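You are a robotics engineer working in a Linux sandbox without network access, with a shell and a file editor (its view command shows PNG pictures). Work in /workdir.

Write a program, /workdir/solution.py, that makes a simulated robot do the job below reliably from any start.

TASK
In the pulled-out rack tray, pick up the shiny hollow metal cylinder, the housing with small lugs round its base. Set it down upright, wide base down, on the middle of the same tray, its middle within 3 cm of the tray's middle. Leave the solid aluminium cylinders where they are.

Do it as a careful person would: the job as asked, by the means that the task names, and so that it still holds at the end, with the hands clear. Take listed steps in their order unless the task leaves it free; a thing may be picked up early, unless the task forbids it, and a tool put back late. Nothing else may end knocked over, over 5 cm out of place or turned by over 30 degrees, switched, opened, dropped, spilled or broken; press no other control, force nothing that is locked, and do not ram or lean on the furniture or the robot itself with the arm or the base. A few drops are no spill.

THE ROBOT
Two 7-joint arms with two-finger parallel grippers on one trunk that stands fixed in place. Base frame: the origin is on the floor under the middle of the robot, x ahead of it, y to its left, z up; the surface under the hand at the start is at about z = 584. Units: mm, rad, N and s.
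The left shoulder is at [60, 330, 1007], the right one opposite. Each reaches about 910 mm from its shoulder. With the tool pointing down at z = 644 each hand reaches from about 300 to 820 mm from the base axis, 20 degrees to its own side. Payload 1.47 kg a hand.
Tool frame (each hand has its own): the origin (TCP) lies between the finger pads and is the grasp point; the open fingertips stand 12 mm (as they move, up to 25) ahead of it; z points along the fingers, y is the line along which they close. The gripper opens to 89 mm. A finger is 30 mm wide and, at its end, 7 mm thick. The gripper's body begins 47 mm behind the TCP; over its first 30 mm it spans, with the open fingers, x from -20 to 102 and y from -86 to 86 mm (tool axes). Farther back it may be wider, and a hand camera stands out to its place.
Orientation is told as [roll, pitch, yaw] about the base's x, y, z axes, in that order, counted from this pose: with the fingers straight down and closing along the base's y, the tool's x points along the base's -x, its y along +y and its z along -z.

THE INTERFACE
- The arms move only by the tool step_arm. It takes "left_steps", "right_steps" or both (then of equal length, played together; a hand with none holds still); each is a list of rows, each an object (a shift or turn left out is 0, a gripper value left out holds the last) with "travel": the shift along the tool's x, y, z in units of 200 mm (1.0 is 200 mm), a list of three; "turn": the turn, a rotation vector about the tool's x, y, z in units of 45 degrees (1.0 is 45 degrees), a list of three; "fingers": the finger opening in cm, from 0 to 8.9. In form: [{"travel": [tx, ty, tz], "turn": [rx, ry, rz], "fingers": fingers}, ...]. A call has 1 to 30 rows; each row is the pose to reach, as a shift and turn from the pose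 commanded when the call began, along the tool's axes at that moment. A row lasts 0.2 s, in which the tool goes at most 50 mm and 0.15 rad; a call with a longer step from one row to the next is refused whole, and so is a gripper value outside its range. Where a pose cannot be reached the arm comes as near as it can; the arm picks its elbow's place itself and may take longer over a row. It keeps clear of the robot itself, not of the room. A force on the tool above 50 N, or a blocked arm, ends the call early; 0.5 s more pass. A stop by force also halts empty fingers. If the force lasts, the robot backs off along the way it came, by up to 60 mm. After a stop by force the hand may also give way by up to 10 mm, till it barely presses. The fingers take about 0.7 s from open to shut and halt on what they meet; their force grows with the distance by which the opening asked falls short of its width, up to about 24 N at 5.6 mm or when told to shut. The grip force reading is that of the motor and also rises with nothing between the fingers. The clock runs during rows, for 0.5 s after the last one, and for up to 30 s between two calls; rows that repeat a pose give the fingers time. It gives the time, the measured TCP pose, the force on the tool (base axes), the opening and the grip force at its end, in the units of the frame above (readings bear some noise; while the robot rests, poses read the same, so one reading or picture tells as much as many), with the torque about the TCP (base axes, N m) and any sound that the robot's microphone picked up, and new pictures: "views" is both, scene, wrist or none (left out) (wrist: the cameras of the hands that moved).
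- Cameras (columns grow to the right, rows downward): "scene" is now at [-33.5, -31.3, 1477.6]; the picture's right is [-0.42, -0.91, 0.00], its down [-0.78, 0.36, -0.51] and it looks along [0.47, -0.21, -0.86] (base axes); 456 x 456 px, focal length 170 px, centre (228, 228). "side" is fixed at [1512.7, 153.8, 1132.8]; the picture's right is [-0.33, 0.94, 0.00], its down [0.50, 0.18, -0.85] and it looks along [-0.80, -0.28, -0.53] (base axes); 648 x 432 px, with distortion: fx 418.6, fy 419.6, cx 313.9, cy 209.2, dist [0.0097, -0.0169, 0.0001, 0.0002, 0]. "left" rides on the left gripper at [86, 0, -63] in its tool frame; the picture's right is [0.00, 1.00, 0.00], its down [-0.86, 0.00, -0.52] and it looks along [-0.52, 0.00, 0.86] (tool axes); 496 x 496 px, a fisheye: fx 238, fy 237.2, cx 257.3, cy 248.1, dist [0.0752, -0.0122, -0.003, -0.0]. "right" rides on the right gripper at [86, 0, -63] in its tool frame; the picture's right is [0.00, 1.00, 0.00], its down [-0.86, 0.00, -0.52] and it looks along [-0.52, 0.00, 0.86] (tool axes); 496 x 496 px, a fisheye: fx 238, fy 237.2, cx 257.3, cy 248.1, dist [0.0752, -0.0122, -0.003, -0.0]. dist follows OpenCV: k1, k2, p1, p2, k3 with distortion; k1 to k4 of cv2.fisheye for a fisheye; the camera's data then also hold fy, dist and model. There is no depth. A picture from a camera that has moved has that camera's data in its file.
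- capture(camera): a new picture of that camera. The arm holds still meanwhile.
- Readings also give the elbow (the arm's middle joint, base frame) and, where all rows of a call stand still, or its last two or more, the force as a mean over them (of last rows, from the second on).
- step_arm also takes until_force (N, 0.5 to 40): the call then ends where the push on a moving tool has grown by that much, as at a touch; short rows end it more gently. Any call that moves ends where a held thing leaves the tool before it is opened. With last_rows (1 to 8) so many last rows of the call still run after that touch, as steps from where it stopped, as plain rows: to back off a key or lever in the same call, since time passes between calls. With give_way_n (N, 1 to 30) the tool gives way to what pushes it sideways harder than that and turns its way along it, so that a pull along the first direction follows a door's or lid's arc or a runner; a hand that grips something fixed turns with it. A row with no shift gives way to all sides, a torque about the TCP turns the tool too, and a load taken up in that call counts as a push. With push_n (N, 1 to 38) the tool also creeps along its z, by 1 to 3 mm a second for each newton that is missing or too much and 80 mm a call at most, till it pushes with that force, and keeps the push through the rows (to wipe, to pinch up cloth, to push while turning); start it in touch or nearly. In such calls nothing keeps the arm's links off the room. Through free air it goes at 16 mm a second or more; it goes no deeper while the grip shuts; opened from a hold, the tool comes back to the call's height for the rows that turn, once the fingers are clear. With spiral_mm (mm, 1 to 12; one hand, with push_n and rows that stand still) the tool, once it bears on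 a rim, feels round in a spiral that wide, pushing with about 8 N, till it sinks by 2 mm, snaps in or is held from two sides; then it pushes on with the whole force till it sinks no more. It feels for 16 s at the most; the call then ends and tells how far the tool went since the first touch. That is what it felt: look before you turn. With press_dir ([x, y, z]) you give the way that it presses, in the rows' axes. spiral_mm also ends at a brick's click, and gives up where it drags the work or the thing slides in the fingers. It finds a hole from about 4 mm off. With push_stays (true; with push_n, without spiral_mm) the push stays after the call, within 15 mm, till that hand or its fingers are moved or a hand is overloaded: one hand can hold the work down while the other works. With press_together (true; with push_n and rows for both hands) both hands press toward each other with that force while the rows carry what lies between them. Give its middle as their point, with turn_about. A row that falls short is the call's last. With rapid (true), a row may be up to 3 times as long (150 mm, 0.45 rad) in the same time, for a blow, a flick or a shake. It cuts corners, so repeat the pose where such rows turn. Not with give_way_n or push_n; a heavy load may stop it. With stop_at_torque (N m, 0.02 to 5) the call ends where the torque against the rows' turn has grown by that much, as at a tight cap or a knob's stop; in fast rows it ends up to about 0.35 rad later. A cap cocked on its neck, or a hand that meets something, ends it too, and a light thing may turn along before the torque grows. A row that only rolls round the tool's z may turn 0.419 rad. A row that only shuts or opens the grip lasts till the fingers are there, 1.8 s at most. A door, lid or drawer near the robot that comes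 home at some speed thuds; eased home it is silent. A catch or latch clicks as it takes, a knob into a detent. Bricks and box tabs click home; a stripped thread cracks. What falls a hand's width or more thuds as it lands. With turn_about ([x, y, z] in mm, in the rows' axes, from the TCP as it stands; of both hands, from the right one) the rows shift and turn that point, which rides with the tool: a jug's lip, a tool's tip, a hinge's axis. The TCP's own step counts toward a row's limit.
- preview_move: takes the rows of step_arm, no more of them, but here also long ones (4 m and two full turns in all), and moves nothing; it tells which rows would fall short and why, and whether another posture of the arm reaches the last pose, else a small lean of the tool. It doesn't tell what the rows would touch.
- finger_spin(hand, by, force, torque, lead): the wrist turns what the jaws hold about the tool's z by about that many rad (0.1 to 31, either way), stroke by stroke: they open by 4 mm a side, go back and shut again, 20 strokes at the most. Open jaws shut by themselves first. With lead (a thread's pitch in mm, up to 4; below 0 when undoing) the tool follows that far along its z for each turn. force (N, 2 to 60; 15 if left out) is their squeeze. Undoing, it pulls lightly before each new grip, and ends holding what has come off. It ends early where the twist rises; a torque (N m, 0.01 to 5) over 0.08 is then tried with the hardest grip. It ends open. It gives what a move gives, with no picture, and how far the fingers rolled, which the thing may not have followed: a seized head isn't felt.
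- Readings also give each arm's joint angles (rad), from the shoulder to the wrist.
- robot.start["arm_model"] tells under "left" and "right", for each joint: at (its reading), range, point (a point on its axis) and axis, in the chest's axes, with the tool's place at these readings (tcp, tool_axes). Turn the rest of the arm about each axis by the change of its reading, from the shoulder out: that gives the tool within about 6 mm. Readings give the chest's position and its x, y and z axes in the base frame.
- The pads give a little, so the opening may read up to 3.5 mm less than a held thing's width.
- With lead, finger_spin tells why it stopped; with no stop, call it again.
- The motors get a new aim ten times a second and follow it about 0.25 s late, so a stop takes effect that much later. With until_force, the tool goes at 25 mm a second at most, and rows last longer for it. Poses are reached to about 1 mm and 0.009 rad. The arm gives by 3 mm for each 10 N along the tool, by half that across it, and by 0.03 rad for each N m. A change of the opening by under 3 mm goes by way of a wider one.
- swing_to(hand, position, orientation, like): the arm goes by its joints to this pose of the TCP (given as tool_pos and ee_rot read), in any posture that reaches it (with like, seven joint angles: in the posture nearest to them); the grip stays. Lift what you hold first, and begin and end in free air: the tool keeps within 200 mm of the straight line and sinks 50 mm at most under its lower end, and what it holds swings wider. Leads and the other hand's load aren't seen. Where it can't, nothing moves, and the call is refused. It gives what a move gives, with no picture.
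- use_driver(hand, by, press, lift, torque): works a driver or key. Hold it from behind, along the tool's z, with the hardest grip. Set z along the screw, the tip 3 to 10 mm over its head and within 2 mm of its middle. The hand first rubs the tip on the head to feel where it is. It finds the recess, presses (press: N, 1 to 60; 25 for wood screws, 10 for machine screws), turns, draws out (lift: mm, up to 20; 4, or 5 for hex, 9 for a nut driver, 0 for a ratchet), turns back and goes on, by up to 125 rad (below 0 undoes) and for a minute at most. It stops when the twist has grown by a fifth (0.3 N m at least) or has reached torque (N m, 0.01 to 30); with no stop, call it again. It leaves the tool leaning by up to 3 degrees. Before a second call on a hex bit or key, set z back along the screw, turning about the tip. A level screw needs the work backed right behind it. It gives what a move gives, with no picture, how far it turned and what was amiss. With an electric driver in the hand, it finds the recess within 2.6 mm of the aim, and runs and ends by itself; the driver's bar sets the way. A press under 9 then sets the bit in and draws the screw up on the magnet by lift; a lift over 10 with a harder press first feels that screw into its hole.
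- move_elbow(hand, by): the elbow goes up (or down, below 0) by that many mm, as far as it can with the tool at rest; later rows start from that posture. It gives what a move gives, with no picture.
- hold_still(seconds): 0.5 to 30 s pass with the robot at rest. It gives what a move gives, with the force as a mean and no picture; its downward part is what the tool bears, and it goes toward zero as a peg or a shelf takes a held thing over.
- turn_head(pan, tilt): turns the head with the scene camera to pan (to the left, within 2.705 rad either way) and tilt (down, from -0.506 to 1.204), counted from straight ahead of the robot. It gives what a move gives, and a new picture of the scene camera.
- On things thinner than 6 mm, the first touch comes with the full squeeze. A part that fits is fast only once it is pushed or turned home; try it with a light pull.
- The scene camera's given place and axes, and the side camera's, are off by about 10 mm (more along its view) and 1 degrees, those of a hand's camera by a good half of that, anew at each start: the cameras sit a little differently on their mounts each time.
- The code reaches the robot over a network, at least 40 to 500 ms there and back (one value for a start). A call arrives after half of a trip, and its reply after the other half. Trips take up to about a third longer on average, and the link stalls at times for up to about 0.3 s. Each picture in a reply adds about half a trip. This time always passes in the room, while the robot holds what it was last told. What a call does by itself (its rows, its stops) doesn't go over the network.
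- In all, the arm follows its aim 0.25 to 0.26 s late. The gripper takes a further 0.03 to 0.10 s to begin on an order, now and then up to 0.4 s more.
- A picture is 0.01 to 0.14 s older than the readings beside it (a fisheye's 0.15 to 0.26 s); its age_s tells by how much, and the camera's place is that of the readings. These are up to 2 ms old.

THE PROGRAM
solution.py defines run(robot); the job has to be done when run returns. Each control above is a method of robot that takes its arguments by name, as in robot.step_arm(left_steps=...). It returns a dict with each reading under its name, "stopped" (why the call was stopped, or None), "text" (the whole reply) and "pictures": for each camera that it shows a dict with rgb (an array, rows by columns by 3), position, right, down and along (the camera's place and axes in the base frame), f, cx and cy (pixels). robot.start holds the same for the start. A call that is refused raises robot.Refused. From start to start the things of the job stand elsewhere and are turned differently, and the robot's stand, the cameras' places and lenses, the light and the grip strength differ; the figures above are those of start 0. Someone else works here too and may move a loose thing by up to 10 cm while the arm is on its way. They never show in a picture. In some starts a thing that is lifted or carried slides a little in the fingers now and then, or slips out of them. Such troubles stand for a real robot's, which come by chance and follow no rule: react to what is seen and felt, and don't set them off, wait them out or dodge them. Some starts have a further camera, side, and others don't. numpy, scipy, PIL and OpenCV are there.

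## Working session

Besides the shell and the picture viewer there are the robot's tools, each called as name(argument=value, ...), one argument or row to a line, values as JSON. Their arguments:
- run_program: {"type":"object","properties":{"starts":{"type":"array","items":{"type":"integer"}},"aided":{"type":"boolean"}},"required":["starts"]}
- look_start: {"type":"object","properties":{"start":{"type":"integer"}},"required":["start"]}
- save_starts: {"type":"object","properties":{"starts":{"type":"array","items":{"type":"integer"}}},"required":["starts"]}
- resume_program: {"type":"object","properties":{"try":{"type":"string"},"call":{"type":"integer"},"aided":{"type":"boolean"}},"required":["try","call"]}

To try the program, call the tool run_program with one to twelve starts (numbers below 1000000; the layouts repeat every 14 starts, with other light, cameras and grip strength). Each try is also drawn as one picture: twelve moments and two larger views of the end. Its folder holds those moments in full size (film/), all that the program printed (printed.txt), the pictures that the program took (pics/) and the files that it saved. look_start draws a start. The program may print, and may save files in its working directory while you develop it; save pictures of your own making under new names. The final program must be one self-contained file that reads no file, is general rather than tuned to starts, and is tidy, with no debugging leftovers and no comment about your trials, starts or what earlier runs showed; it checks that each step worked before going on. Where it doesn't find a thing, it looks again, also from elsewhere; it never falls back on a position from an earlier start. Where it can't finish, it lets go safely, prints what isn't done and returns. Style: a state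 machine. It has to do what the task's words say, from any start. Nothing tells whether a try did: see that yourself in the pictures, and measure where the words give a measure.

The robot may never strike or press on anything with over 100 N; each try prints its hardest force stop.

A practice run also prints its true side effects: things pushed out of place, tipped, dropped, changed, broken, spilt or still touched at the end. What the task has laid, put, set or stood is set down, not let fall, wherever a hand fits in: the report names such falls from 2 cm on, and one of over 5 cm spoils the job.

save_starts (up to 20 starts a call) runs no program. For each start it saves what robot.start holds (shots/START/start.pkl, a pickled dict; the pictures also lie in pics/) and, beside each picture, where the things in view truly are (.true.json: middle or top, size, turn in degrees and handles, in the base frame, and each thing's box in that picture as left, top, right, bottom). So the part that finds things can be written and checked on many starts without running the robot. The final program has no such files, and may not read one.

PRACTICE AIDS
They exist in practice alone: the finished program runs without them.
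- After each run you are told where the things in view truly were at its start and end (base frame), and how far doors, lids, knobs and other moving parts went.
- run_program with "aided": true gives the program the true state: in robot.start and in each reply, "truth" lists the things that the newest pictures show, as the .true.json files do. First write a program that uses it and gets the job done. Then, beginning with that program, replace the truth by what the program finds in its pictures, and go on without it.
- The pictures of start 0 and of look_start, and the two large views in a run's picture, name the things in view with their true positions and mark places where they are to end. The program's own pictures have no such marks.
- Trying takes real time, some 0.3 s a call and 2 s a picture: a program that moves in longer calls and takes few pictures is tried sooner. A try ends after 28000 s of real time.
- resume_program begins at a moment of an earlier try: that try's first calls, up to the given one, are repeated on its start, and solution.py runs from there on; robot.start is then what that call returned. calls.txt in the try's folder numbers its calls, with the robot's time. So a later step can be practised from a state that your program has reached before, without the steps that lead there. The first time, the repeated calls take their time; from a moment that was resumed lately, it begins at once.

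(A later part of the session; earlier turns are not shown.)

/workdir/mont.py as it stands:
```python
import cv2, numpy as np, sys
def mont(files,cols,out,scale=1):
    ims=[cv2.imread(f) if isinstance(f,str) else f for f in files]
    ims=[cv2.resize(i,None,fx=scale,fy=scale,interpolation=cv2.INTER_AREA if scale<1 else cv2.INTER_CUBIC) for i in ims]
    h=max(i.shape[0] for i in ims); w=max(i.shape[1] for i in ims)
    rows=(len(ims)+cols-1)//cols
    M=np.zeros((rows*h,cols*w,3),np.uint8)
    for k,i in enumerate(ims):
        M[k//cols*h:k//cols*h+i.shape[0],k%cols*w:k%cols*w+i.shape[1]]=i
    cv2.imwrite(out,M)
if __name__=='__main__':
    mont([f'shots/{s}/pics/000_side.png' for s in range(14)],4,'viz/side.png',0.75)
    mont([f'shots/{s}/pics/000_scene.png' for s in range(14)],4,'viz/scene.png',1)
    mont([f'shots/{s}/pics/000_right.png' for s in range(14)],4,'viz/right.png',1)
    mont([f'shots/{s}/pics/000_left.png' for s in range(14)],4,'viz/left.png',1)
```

View /workdir/viz/side.png

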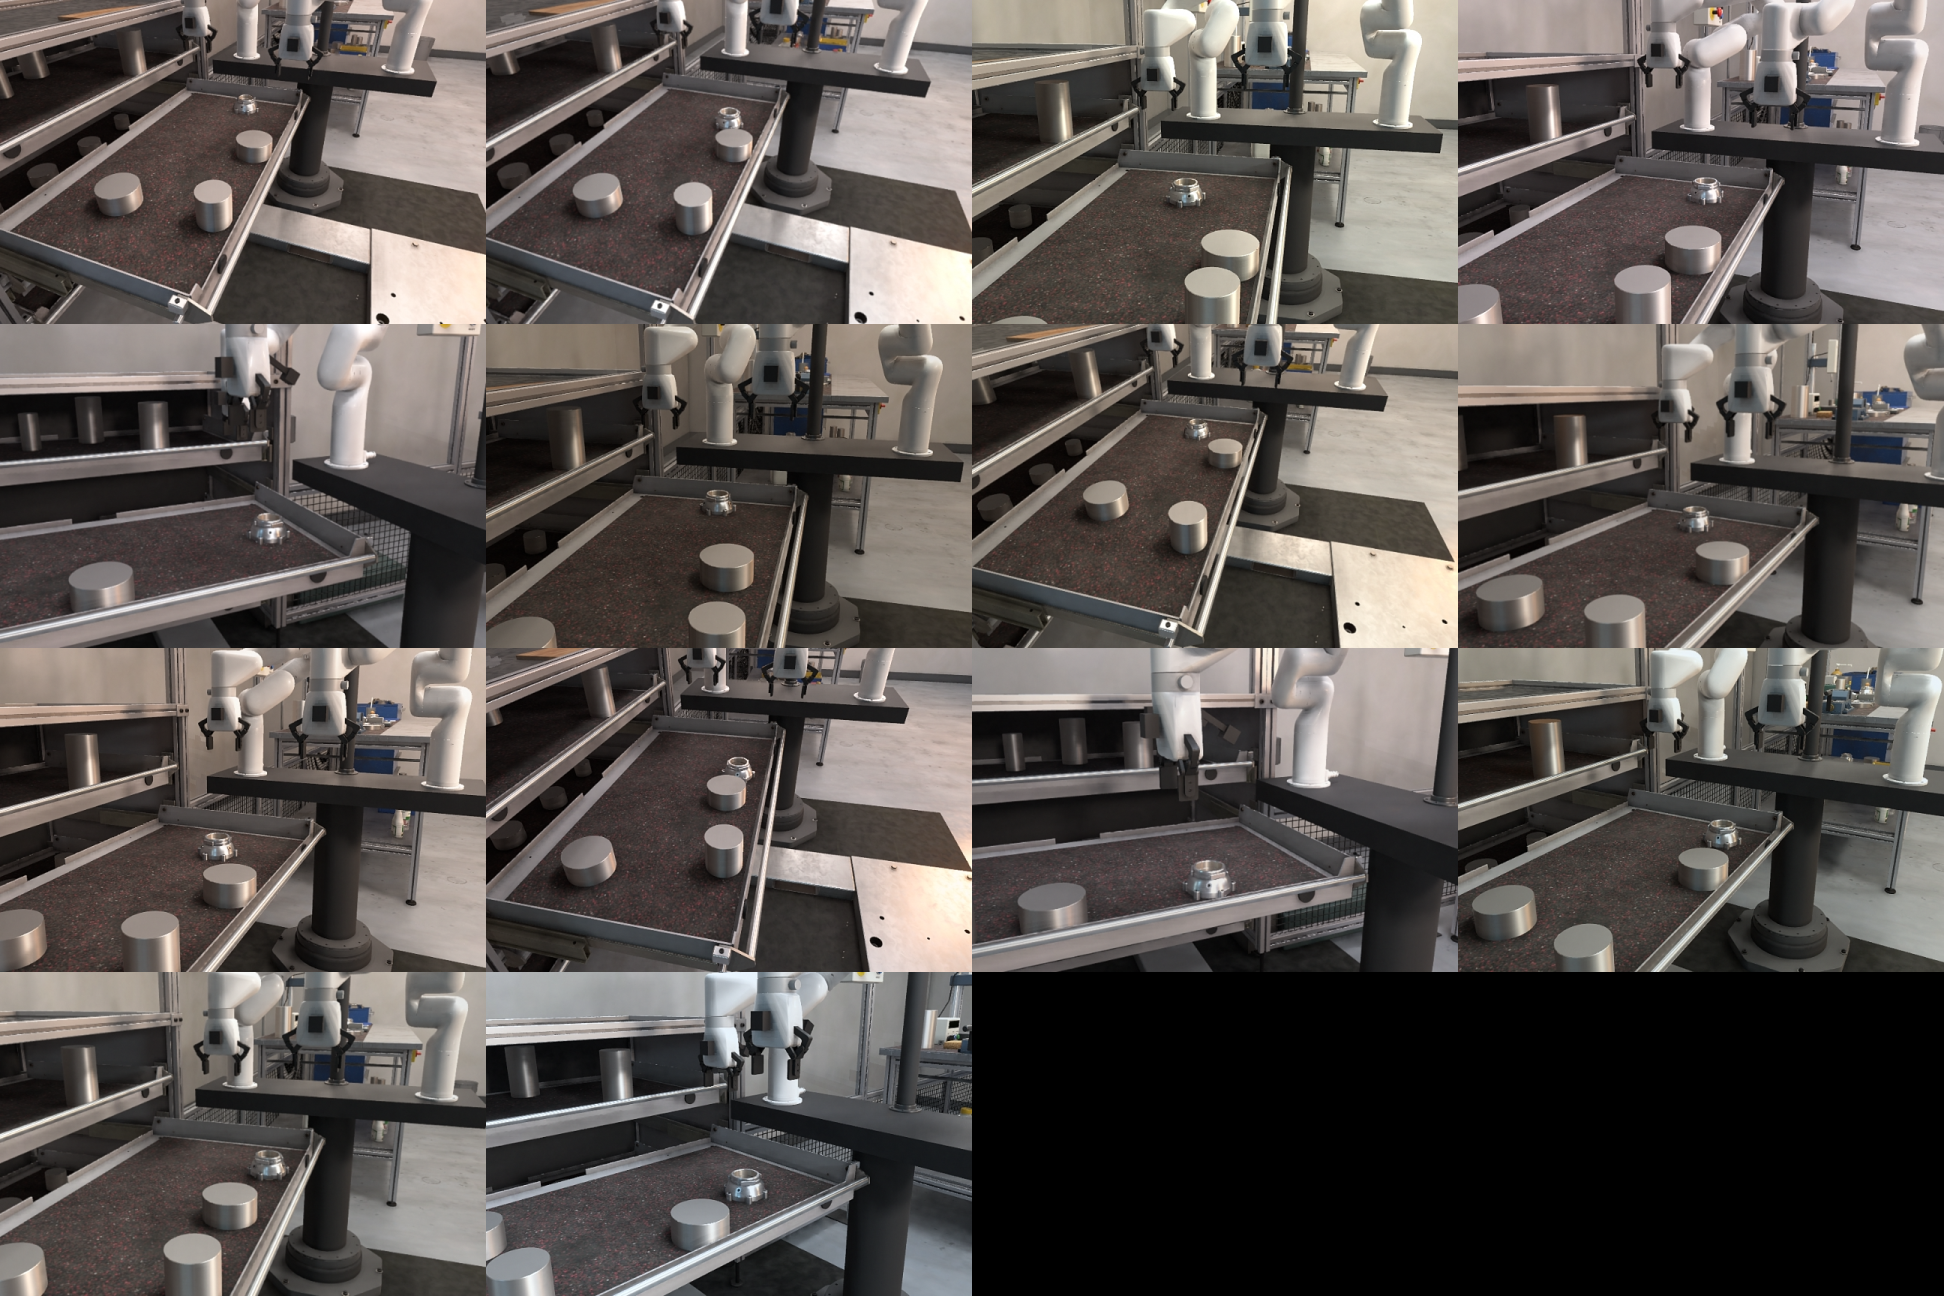

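View /workdir/viz/right.png

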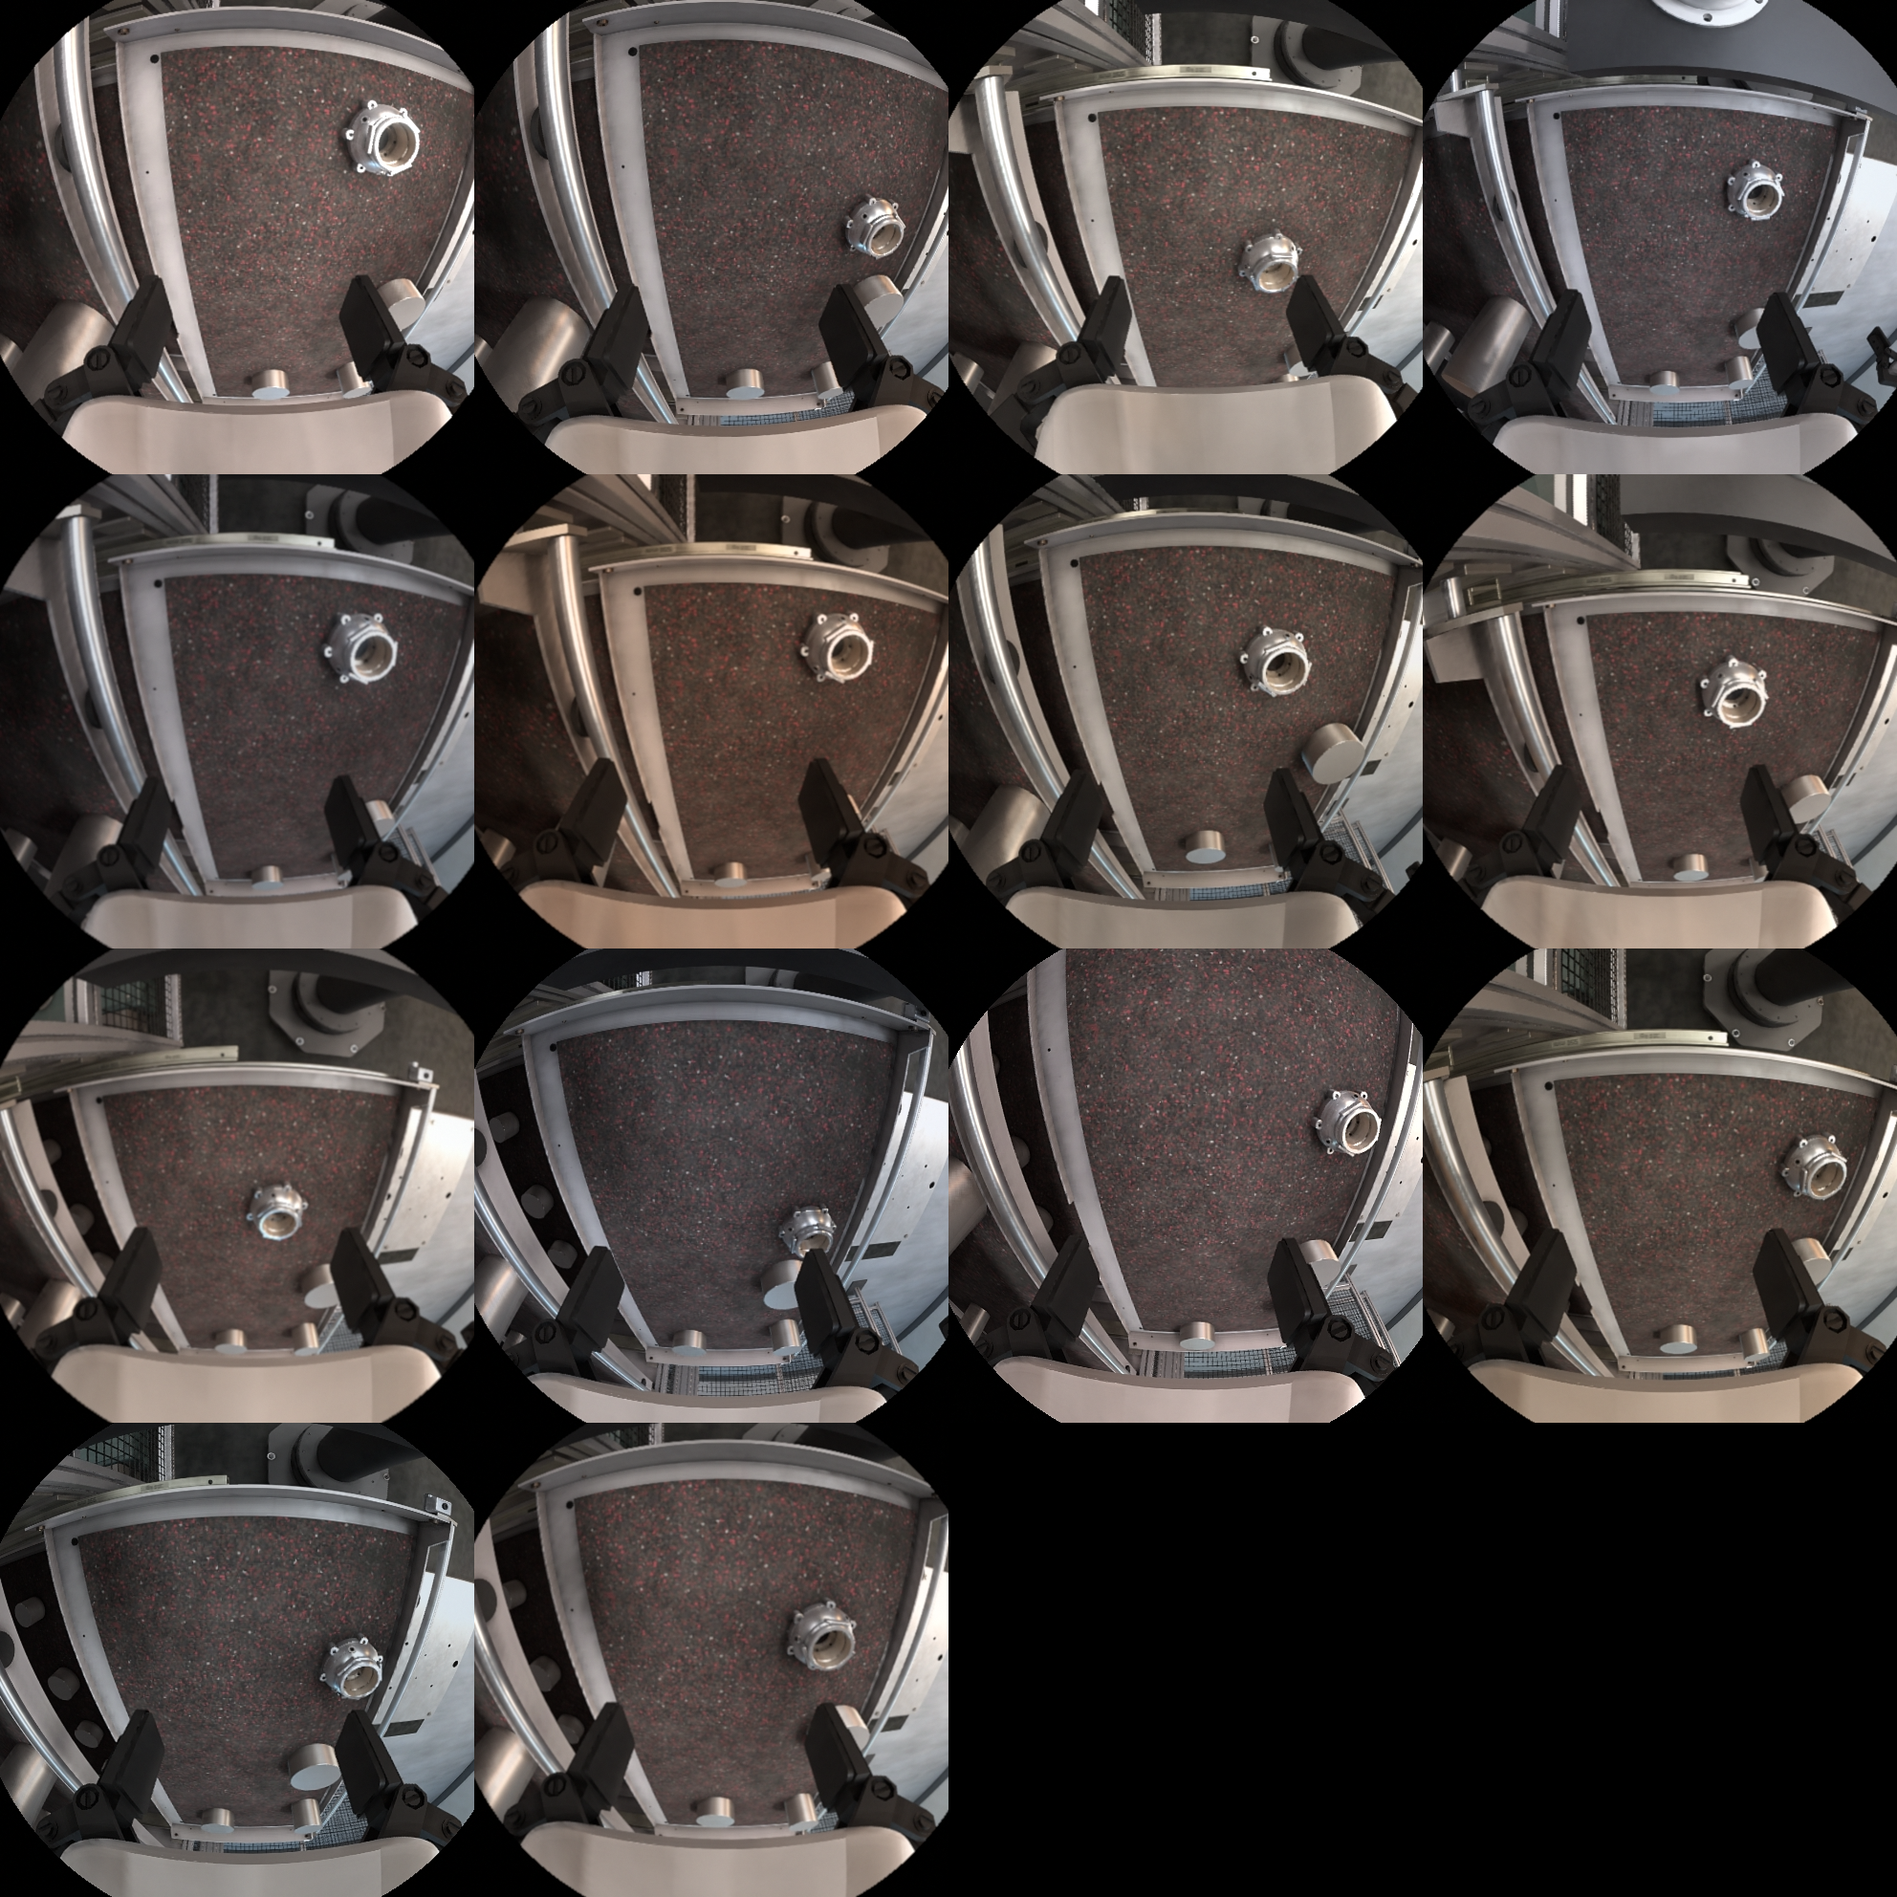

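View /workdir/viz/scene.png

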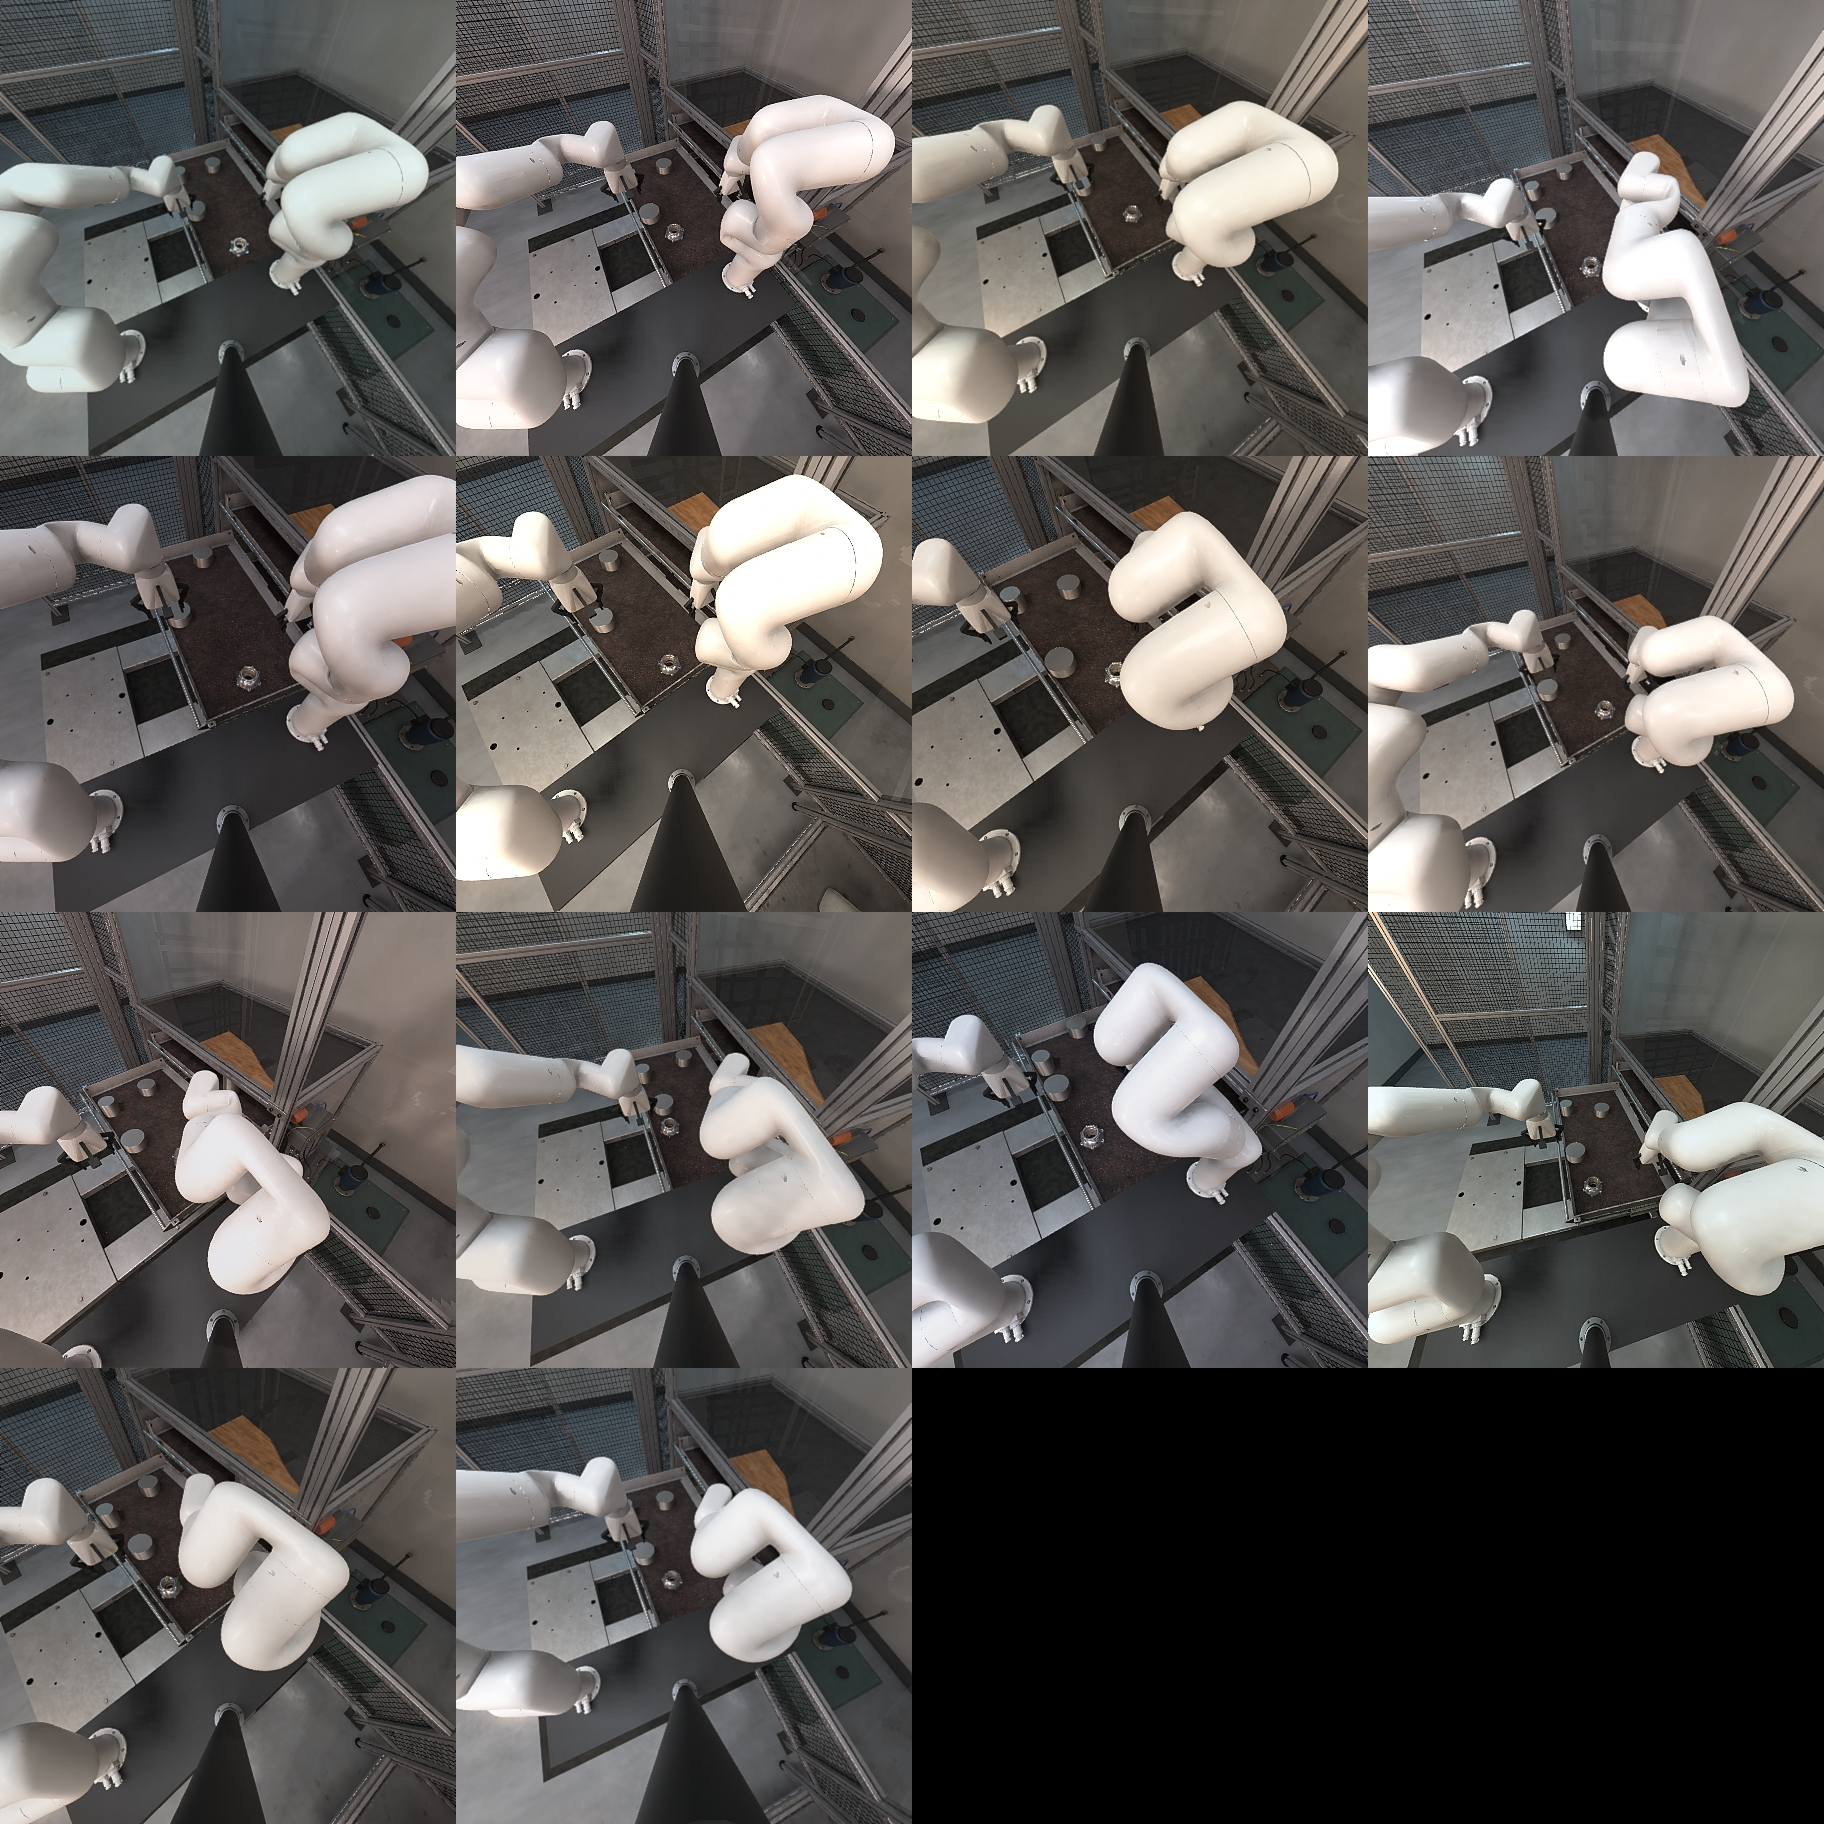

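```bash
cd /workdir; mkdir -p dev; cat > dev/lib0.py <<'E'
import numpy as np, cv2, pickle
from scipy.spatial.transform import Rotation as Rot
DOWN=np.diag([-1.,1.,-1.])
def ori(yaw=0,lean=0):
    return Rot.from_euler('z',yaw,degrees=True).as_matrix()@Rot.from_euler('y',-lean,degrees=True).as_matrix()@DOWN
class Arm:
    def __init__(s,robot):
        s.r=robot; s.last=robot.start; s.log=[]
    def pose(s,h='right'):
        return np.array(s.last[h+'_tool_pos'],float), Rot.from_euler('xyz',s.last[h+'_ee_rot']).as_matrix()@DOWN
    def rows(s,p,R,h,step,fingers=None,ang=0.14):
        p0,R0=s.pose(h)
        if R is None: R=R0
        d=R0.T@(np.array(p,float)-p0); w=Rot.from_matrix(R0.T@R).as_rotvec()
        n=int(max(1,np.ceil(np.linalg.norm(d)/step),np.ceil(np.linalg.norm(w)/ang)))
        rows=[{'travel':list(d*k/n/200),'turn':list(w*k/n/(np.pi/4))} for k in range(1,n+1)]
        if fingers is not None:
            for r in rows: r['fingers']=fingers/10
        return rows
    def go(s,p,R=None,h='right',step=40,fingers=None,**kw):
        s.last=s.r.step_arm(**{h+'_steps':s.rows(p,R,h,step,fingers)},**kw)
        s.show('go',h); return s.last
    def show(s,tag,h='right'):
        l=s.last
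        print(tag,l['t'],l[h+'_tool_pos'],l[h+'_ee_rot'],'F',l[h+'_ft_force'],'T',l[h+'_ft_torque'],'open',l[h+'_opening'],l[h+'_finger_force'],'q',l[h+'_joint angles'],'elb',l[h+'_elbow'],l['stopped'])
    def grip(s,mm,h='right'):
        s.last=s.r.step_arm(**{h+'_steps':[{'fingers':mm/10}]*3}); s.show('grip',h); return s.last
    def snap(s,tag,cam='right'):
        r=s.r.capture(camera=cam)
        s.log.append(dict(tag=tag,pic=r['pictures'][cam],pose=s.pose('right'),truth=r.get('truth'),keys={k:v for k,v in r.items() if k!='pictures'}))
        return r
    def save(s): pickle.dump(s.log,open('log.pkl','wb'))
def thing(r,name):
    t=r['truth']
    if isinstance(t,dict): t=t['things']
    return [x for x in t if name in x['name']][0]
E
cat dev/lib0.py > solution.py; cat >> solution.py <<'E'
def run(robot):
    a=Arm(robot)
    print(robot.start['truth'])
    H=np.array(thing(robot.start,'housing')['centre']); T=np.array(thing(robot.start,'rack tray')['top'])
    a.go([480,230,900],ori(),h='left')
    r=a.snap('start'); print(r['text'])
    a.go([450,T[1],880],ori()); a.snap('s1')
    a.go([700,T[1],880],ori()); a.snap('s2')
    a.go([H[0]+86,H[1],800],ori()); a.snap('h1')
    a.go([H[0]+86,H[1],700],ori()); a.snap('h2')
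    a.go([H[0]+40,H[1],680],ori(0,-30)); a.snap('h3')
    a.go([H[0],H[1],690],ori()); a.snap('h4')
    a.go([H[0],H[1],690],ori(60)); a.snap('h5')
    a.go([H[0],H[1],690],ori(120)); a.snap('h6')
    a.go([H[0],H[1],690],ori(179)); a.snap('h7')
    a.go([H[0]+110,H[1],690],ori(179)); a.snap('h8')
    a.go([H[0]+90,H[1],625],ori(179,20)); a.snap('h9'); a.snap('h9','side')
    a.go([H[0]+110,H[1],720],ori(179))
    a.save()
E
```

```text
(no output)
```

run_program(
  starts=[0],
  aided=true,
)

```text
start 0: the program ran to its end; ended at 27 s after 26 calls; force stops 0; side effects: none; picture: runs/002_start0/film.png
truly, at the start (base frame, mm): machined housing middle [312.0, -247.0, 612.0], turned 148.0 degrees; upper middle rack tray top [700.0, -298.0, 584.0], turned 180.0 degrees; 89 x 160 mm aluminium billet middle [504.0, -640.0, 841.0], turned -160.0 degrees; 120 x 57 mm aluminium disc middle [646.0, -104.0, 612.0], turned -175.0 degrees; plywood offcut middle [409.0, -668.0, 977.0], turned 180.0 degrees; upper middle rack drawer middle [700.0, -306.0, 576.0], slid to 527.0 (shut 0.0, open 527.0)
truly, at the end (base frame, mm): machined housing middle [312.0, -247.0, 612.0], turned 148.0 degrees; upper middle rack tray top [700.0, -298.0, 584.0], turned 180.0 degrees; 120 x 57 mm aluminium disc middle [646.0, -104.0, 612.0], turned -175.0 degrees; upper middle rack drawer middle [700.0, -306.0, 576.0], slid to 527.0 (shut 0.0, open 527.0); 89 x 160 mm aluminium billet middle [504.0, -640.0, 841.0], turned -160.0 degrees
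truly, parts that move: upper middle rack drawer slides from 0 (shut) to 527 (open) mm: 527 at the start, 527 to 527 on the way, 527 at the end; upper middle drawer runner slides from 0 (shut) to 266 (open) mm: 263.5 at the start, 263.5 to 263.5 on the way, 263.5 at the end
[479.1, 229.9, 902.6] [-0.002, 0.0, 0.0] F [-0.5, 0.6, 0.7] T [0.02, 0.02, 0.02] open 88.7 0.0 q [0.051, -0.049, 0.182, 2.292, 0.012, 0.897, -2.918] elb [96.7, 321.4, 1302.5] None
taken
go 3.9 [450.0, -298.2, 880.1] [-0.002, 0.0, -0.002] F [0.1, 0.3, 1.5] T [-0.03, 0.04, 0.02] open 89.1 0.1 q [-1.152, -0.377, 1.203, 2.438, 0.454, 0.897, 2.875] elb [67.7, -225.7, 1284.0] None
go 6.0 [699.0, -296.6, 881.0] [0.0, 0.004, 0.0] F [0.5, 0.1, 0.6] T [-0.02, -0.01, 0.04] open 89.1 0.0 q [-2.487, -0.906, 2.168, 1.307, 0.74, 1.304, 2.82] elb [284.6, -214.9, 1165.6] None
go 9.2 [399.6, -248.7, 795.6] [0.002, -0.003, 0.0] F [0.6, -0.7, 0.2] T [0.01, 0.0, 0.01] open 89.1 0.0 q [-1.192, -0.447, 1.515, 2.634, 0.759, 0.679, 2.822] elb [64.9, -194.8, 1270.9] None
go 10.5 [397.3, -247.1, 703.5] [0.002, -0.002, 0.0] F [0.2, 0.5, 0.5] T [0.0, 0.01, 0.0] open 89.1 0.1 q [-1.749, -0.581, 2.187, 2.569, 1.18, 0.506, 2.536] elb [137.2, -157.1, 1234.0] None
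go 12.0 [352.9, -245.4, 679.1] [-0.004, 0.52, -0.002] F [-0.3, 0.2, 1.1] T [-0.01, -0.01, 0.02] open 89.1 0.1 q [-1.986, -0.808, 2.262, 2.29, 0.846, 1.091, 2.719] elb [193.0, -131.2, 1183.4] None
go 13.7 [311.1, -248.3, 690.0] [0.0, 0.002, 0.002] F [0.4, 0.0, 0.9] T [0.01, -0.05, 0.0] open 89.1 0.1 q [-1.642, -0.447, 2.286, 2.784, 1.419, 0.339, 2.426] elb [110.8, -175.6, 1254.6] None
go 16.8 [312.3, -247.7, 689.6] [0.002, 0.004, 1.043] F [0.4, 0.6, 0.2] T [0.01, 0.06, 0.01] open 89.1 0.0 q [-1.716, -0.415, 2.353, 2.786, 1.375, 0.297, 1.412] elb [119.0, -184.7, 1260.3] None
go 19.1 [312.3, -245.4, 689.8] [-0.005, -0.005, 2.103] F [0.6, -0.4, 0.4] T [0.02, 0.03, 0.01] open 89.1 0.0 q [-1.829, -0.37, 2.461, 2.791, 1.353, 0.241, 0.36] elb [129.6, -200.2, 1263.8] None
go 21.5 [311.8, -247.4, 690.9] [0.003, -0.005, 3.119] F [0.0, -0.7, -0.4] T [0.01, -0.02, 0.01] open 89.1 0.2 q [-1.925, -0.335, 2.541, 2.805, 1.246, 0.197, -0.576] elb [133.3, -211.8, 1269.8] None
go 23.6 [419.3, -247.8, 688.5] [0.002, 0.005, 3.124] F [0.7, 0.8, 0.2] T [0.02, 0.0, 0.0] open 89.1 0.0 q [-2.07, -0.536, 2.468, 2.505, 1.035, 0.374, -0.515] elb [176.2, -182.9, 1234.1] None
go 25.6 [403.8, -246.4, 625.2] [-0.003, -0.349, 3.124] F [0.3, 0.0, -0.2] T [0.01, 0.01, -0.02] open 89.1 0.0 q [-2.229, -0.841, 2.519, 2.217, 0.897, 0.787, -0.428] elb [235.5, -153.3, 1171.7] None
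go 27.1 [422.5, -245.4, 720.1] [0.002, 0.002, 3.124] F [-0.3, 0.4, 0.1] T [-0.05, -0.01, 0.0] open 89.1 0.0 q [-1.93, -0.454, 2.297, 2.534, 0.874, 0.44, -0.387] elb [152.2, -193.0, 1253.9] None
```

```bash
cd /workdir; ls runs/002_start0 runs/002_start0/pics; cat runs/002_start0/calls.txt | cut -c1-200 | head; head -c 2500 runs/002_start0/printed.txt; python3 -c "
import pickle,cv2
from mont import mont
L=pickle.load(open('runs/002_start0/log.pkl','rb'))
print(L[0]['keys'])
mont([l['pic']['rgb'][...,::-1].copy() for l in L[:12]],4,'viz/a.png')
"
```

```text
runs/002_start0:
calls.txt
film
film.png
log.pkl
pics
printed.txt
solution.py

runs/002_start0/pics:
000_left.json
000_left.png
000_right.json
000_right.png
000_scene.json
000_scene.png
000_side.json
000_side.png
002_right.json
002_right.png
004_right.json
004_right.png
007_right.json
007_right.png
009_right.json
009_right.png
011_right.json
011_right.png
014_right.json
014_right.png
016_right.json
016_right.png
018_right.json
018_right.png
021_right.json
021_right.png
023_right.json
023_right.png
025_right.json
025_right.png
028_right.json
028_right.png
029_side.json
029_side.png
1 2.1 s step_arm
2 2.2 s capture
3 3.9 s step_arm
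4 4.0 s capture
5 6.0 s step_arm
6 6.2 s capture
7 9.2 s step_arm
8 9.2 s capture
9 10.5 s step_arm
10 10.6 s capture
[{'name': 'machined housing', 'centre': [312.0, -247.0, 612.0], 'size': [117.0, 103.0, 56.0], 'yaw': 148.0, 'tilt': 0, 'foot_top_z': [584.0, 640.0]}, {'name': 'upper middle rack tray', 'top': [700.0, -298.0, 584.0], 'size': [960.0, 470.0], 'yaw': 180.0}, {'name': '89 x 160 mm aluminium billet', 'centre': [504.0, -640.0, 841.0], 'size': [89.0, 89.0, 160.0], 'yaw': -160.0, 'tilt': 0, 'foot_top_z': [761.0, 921.0]}, {'name': '120 x 57 mm aluminium disc', 'centre': [646.0, -104.0, 612.0], 'size': [120.0, 120.0, 57.0], 'yaw': -175.0, 'tilt': 0, 'foot_top_z': [584.0, 641.0]}, {'name': 'plywood offcut', 'centre': [409.0, -668.0, 977.0], 'size': [542.0, 204.0, 12.0], 'yaw': 180.0, 'tilt': 0, 'foot_top_z': [971.0, 983.0]}, {'name': 'upper middle rack drawer', 'centre': [700.0, -306.0, 576.0], 'handles': [[400.0, -4.0, 612.0]], 'moves': 'slides', 'axis': [0.0, 1.0, 0.0], 'now': 527.0, 'shut_open': [0.0, 527.0]}]
go 2.1 [479.1, 229.9, 902.6] [-0.002, 0.0, 0.0] F [-0.5, 0.6, 0.7] T [0.02, 0.02, 0.02] open 88.7 0.0 q [0.051, -0.049, 0.182, 2.292, 0.012, 0.897, -2.918] elb [96.7, 321.4, 1302.5] None
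taken
go 3.9 [450.0, -298.2, 880.1] [-0.002, 0.0, -0.002] F [0.1, 0.3, 1.5] T [-0.03, 0.04, 0.02] open 89.1 0.1 q [-1.152, -0.377, 1.203, 2.438, 0.454, 0.897, 2.875] elb [67.7, -225.7, 1284.0] None
go 6.0 [699.0, -296.6, 881.0] [0.0, 0.004, 0.0] F [0.5, 0.1, 0.6] T [-0.02, -0.01, 0.04] open 89.1 0.0 q [-2.487, -0.906, 2.168, 1.307, 0.74, 1.304, 2.82] elb [284.6, -214.9, 1165.6] None
go 9.2 [399.6, -248.7, 795.6] [0.002, -0.003, 0.0] F [0.6, -0.7, 0.2] T [0.01, 0.0, 0.01] open 89.1 0.0 q [-1.192, -0.447, 1.515, 2.634, 0.759, 0.679, 2.822] elb [64.9, -194.8, 1270.9] None
go 10.5 [397.3, -247.1, 703.5] [0.002, -0.002, 0.0] F [0.2, 0.5, 0.5] T [0.0, 0.01, 0.0] open 89.1 0.1 q [-1.749, -0.581, 2.187, 2.569, 1.18, 0.506, 2.536] elb [137.2, -157.1, 1234.0] None
go 12.0 [352.9, -245.4, 679.1] [-0.004, 0.52, -0.002] F [-0.3, 0.2, 1.1] T [-0.01, -0.01, 0.02] open 89.1 0.1 q [-1.986, -0.808, 2.262, 2.29, 0.846, 1.091, 2.719] elb [193.0, -131.2, 1183.4] None
go 13.7 [311.1, -248.3, 690.0] [0.0, 0.002, 0.002] F [0.4, 0.0, 0.9] T [0.01, -0.05, 0.0] open 89.1 0.1 q [-1.642, -0.447, 2.286, 2.784, 1.419, 0.339, 2.426] elb [110.8, -175.6, 1254.6] None
go 16.8 [312.3, -247.7, 689.6] [0.002, 0.004, 1.043] F [0.4, 0.6, 0.2] T [0.01, 0.06, 0.01] open 89.1 0.0 q [-1.716, -0.415, 2.353, 2.786, 1.375, 0.297, 1.412] elb [119.0, -184.7, 1260.3] None
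go 19.1 [312.3, -245.4, 689.8] [-0.005, -0.005, 2.103{'stopped': None, 'text': 'taken', 'taken': '', 'truth': [{'name': 'machined housing', 'centre': [312.0, -247.0, 612.0], 'size': [117.0, 103.0, 56.0], 'yaw': 148.0, 'tilt': 0, 'foot_top_z': [584.0, 640.0]}, {'name': 'upper middle rack tray', 'top': [700.0, -298.0, 584.0], 'size': [960.0, 470.0], 'yaw': 180.0}, {'name': '89 x 160 mm aluminium billet', 'centre': [504.0, -640.0, 841.0], 'size': [89.0, 89.0, 160.0], 'yaw': -160.0, 'tilt': 0, 'foot_top_z': [761.0, 921.0]}, {'name': 'plywood offcut', 'centre': [409.0, -668.0, 977.0], 'size': [542.0, 204.0, 12.0], 'yaw': 180.0, 'tilt': 0, 'foot_top_z': [971.0, 983.0]}, {'name': 'upper middle rack drawer', 'centre': [700.0, -306.0, 576.0], 'handles': [[400.0, -4.0, 612.0]], 'moves': 'slides', 'axis': [0.0, 1.0, 0.0], 'now': 527.0, 'shut_open': [0.0, 527.0]}]}
```

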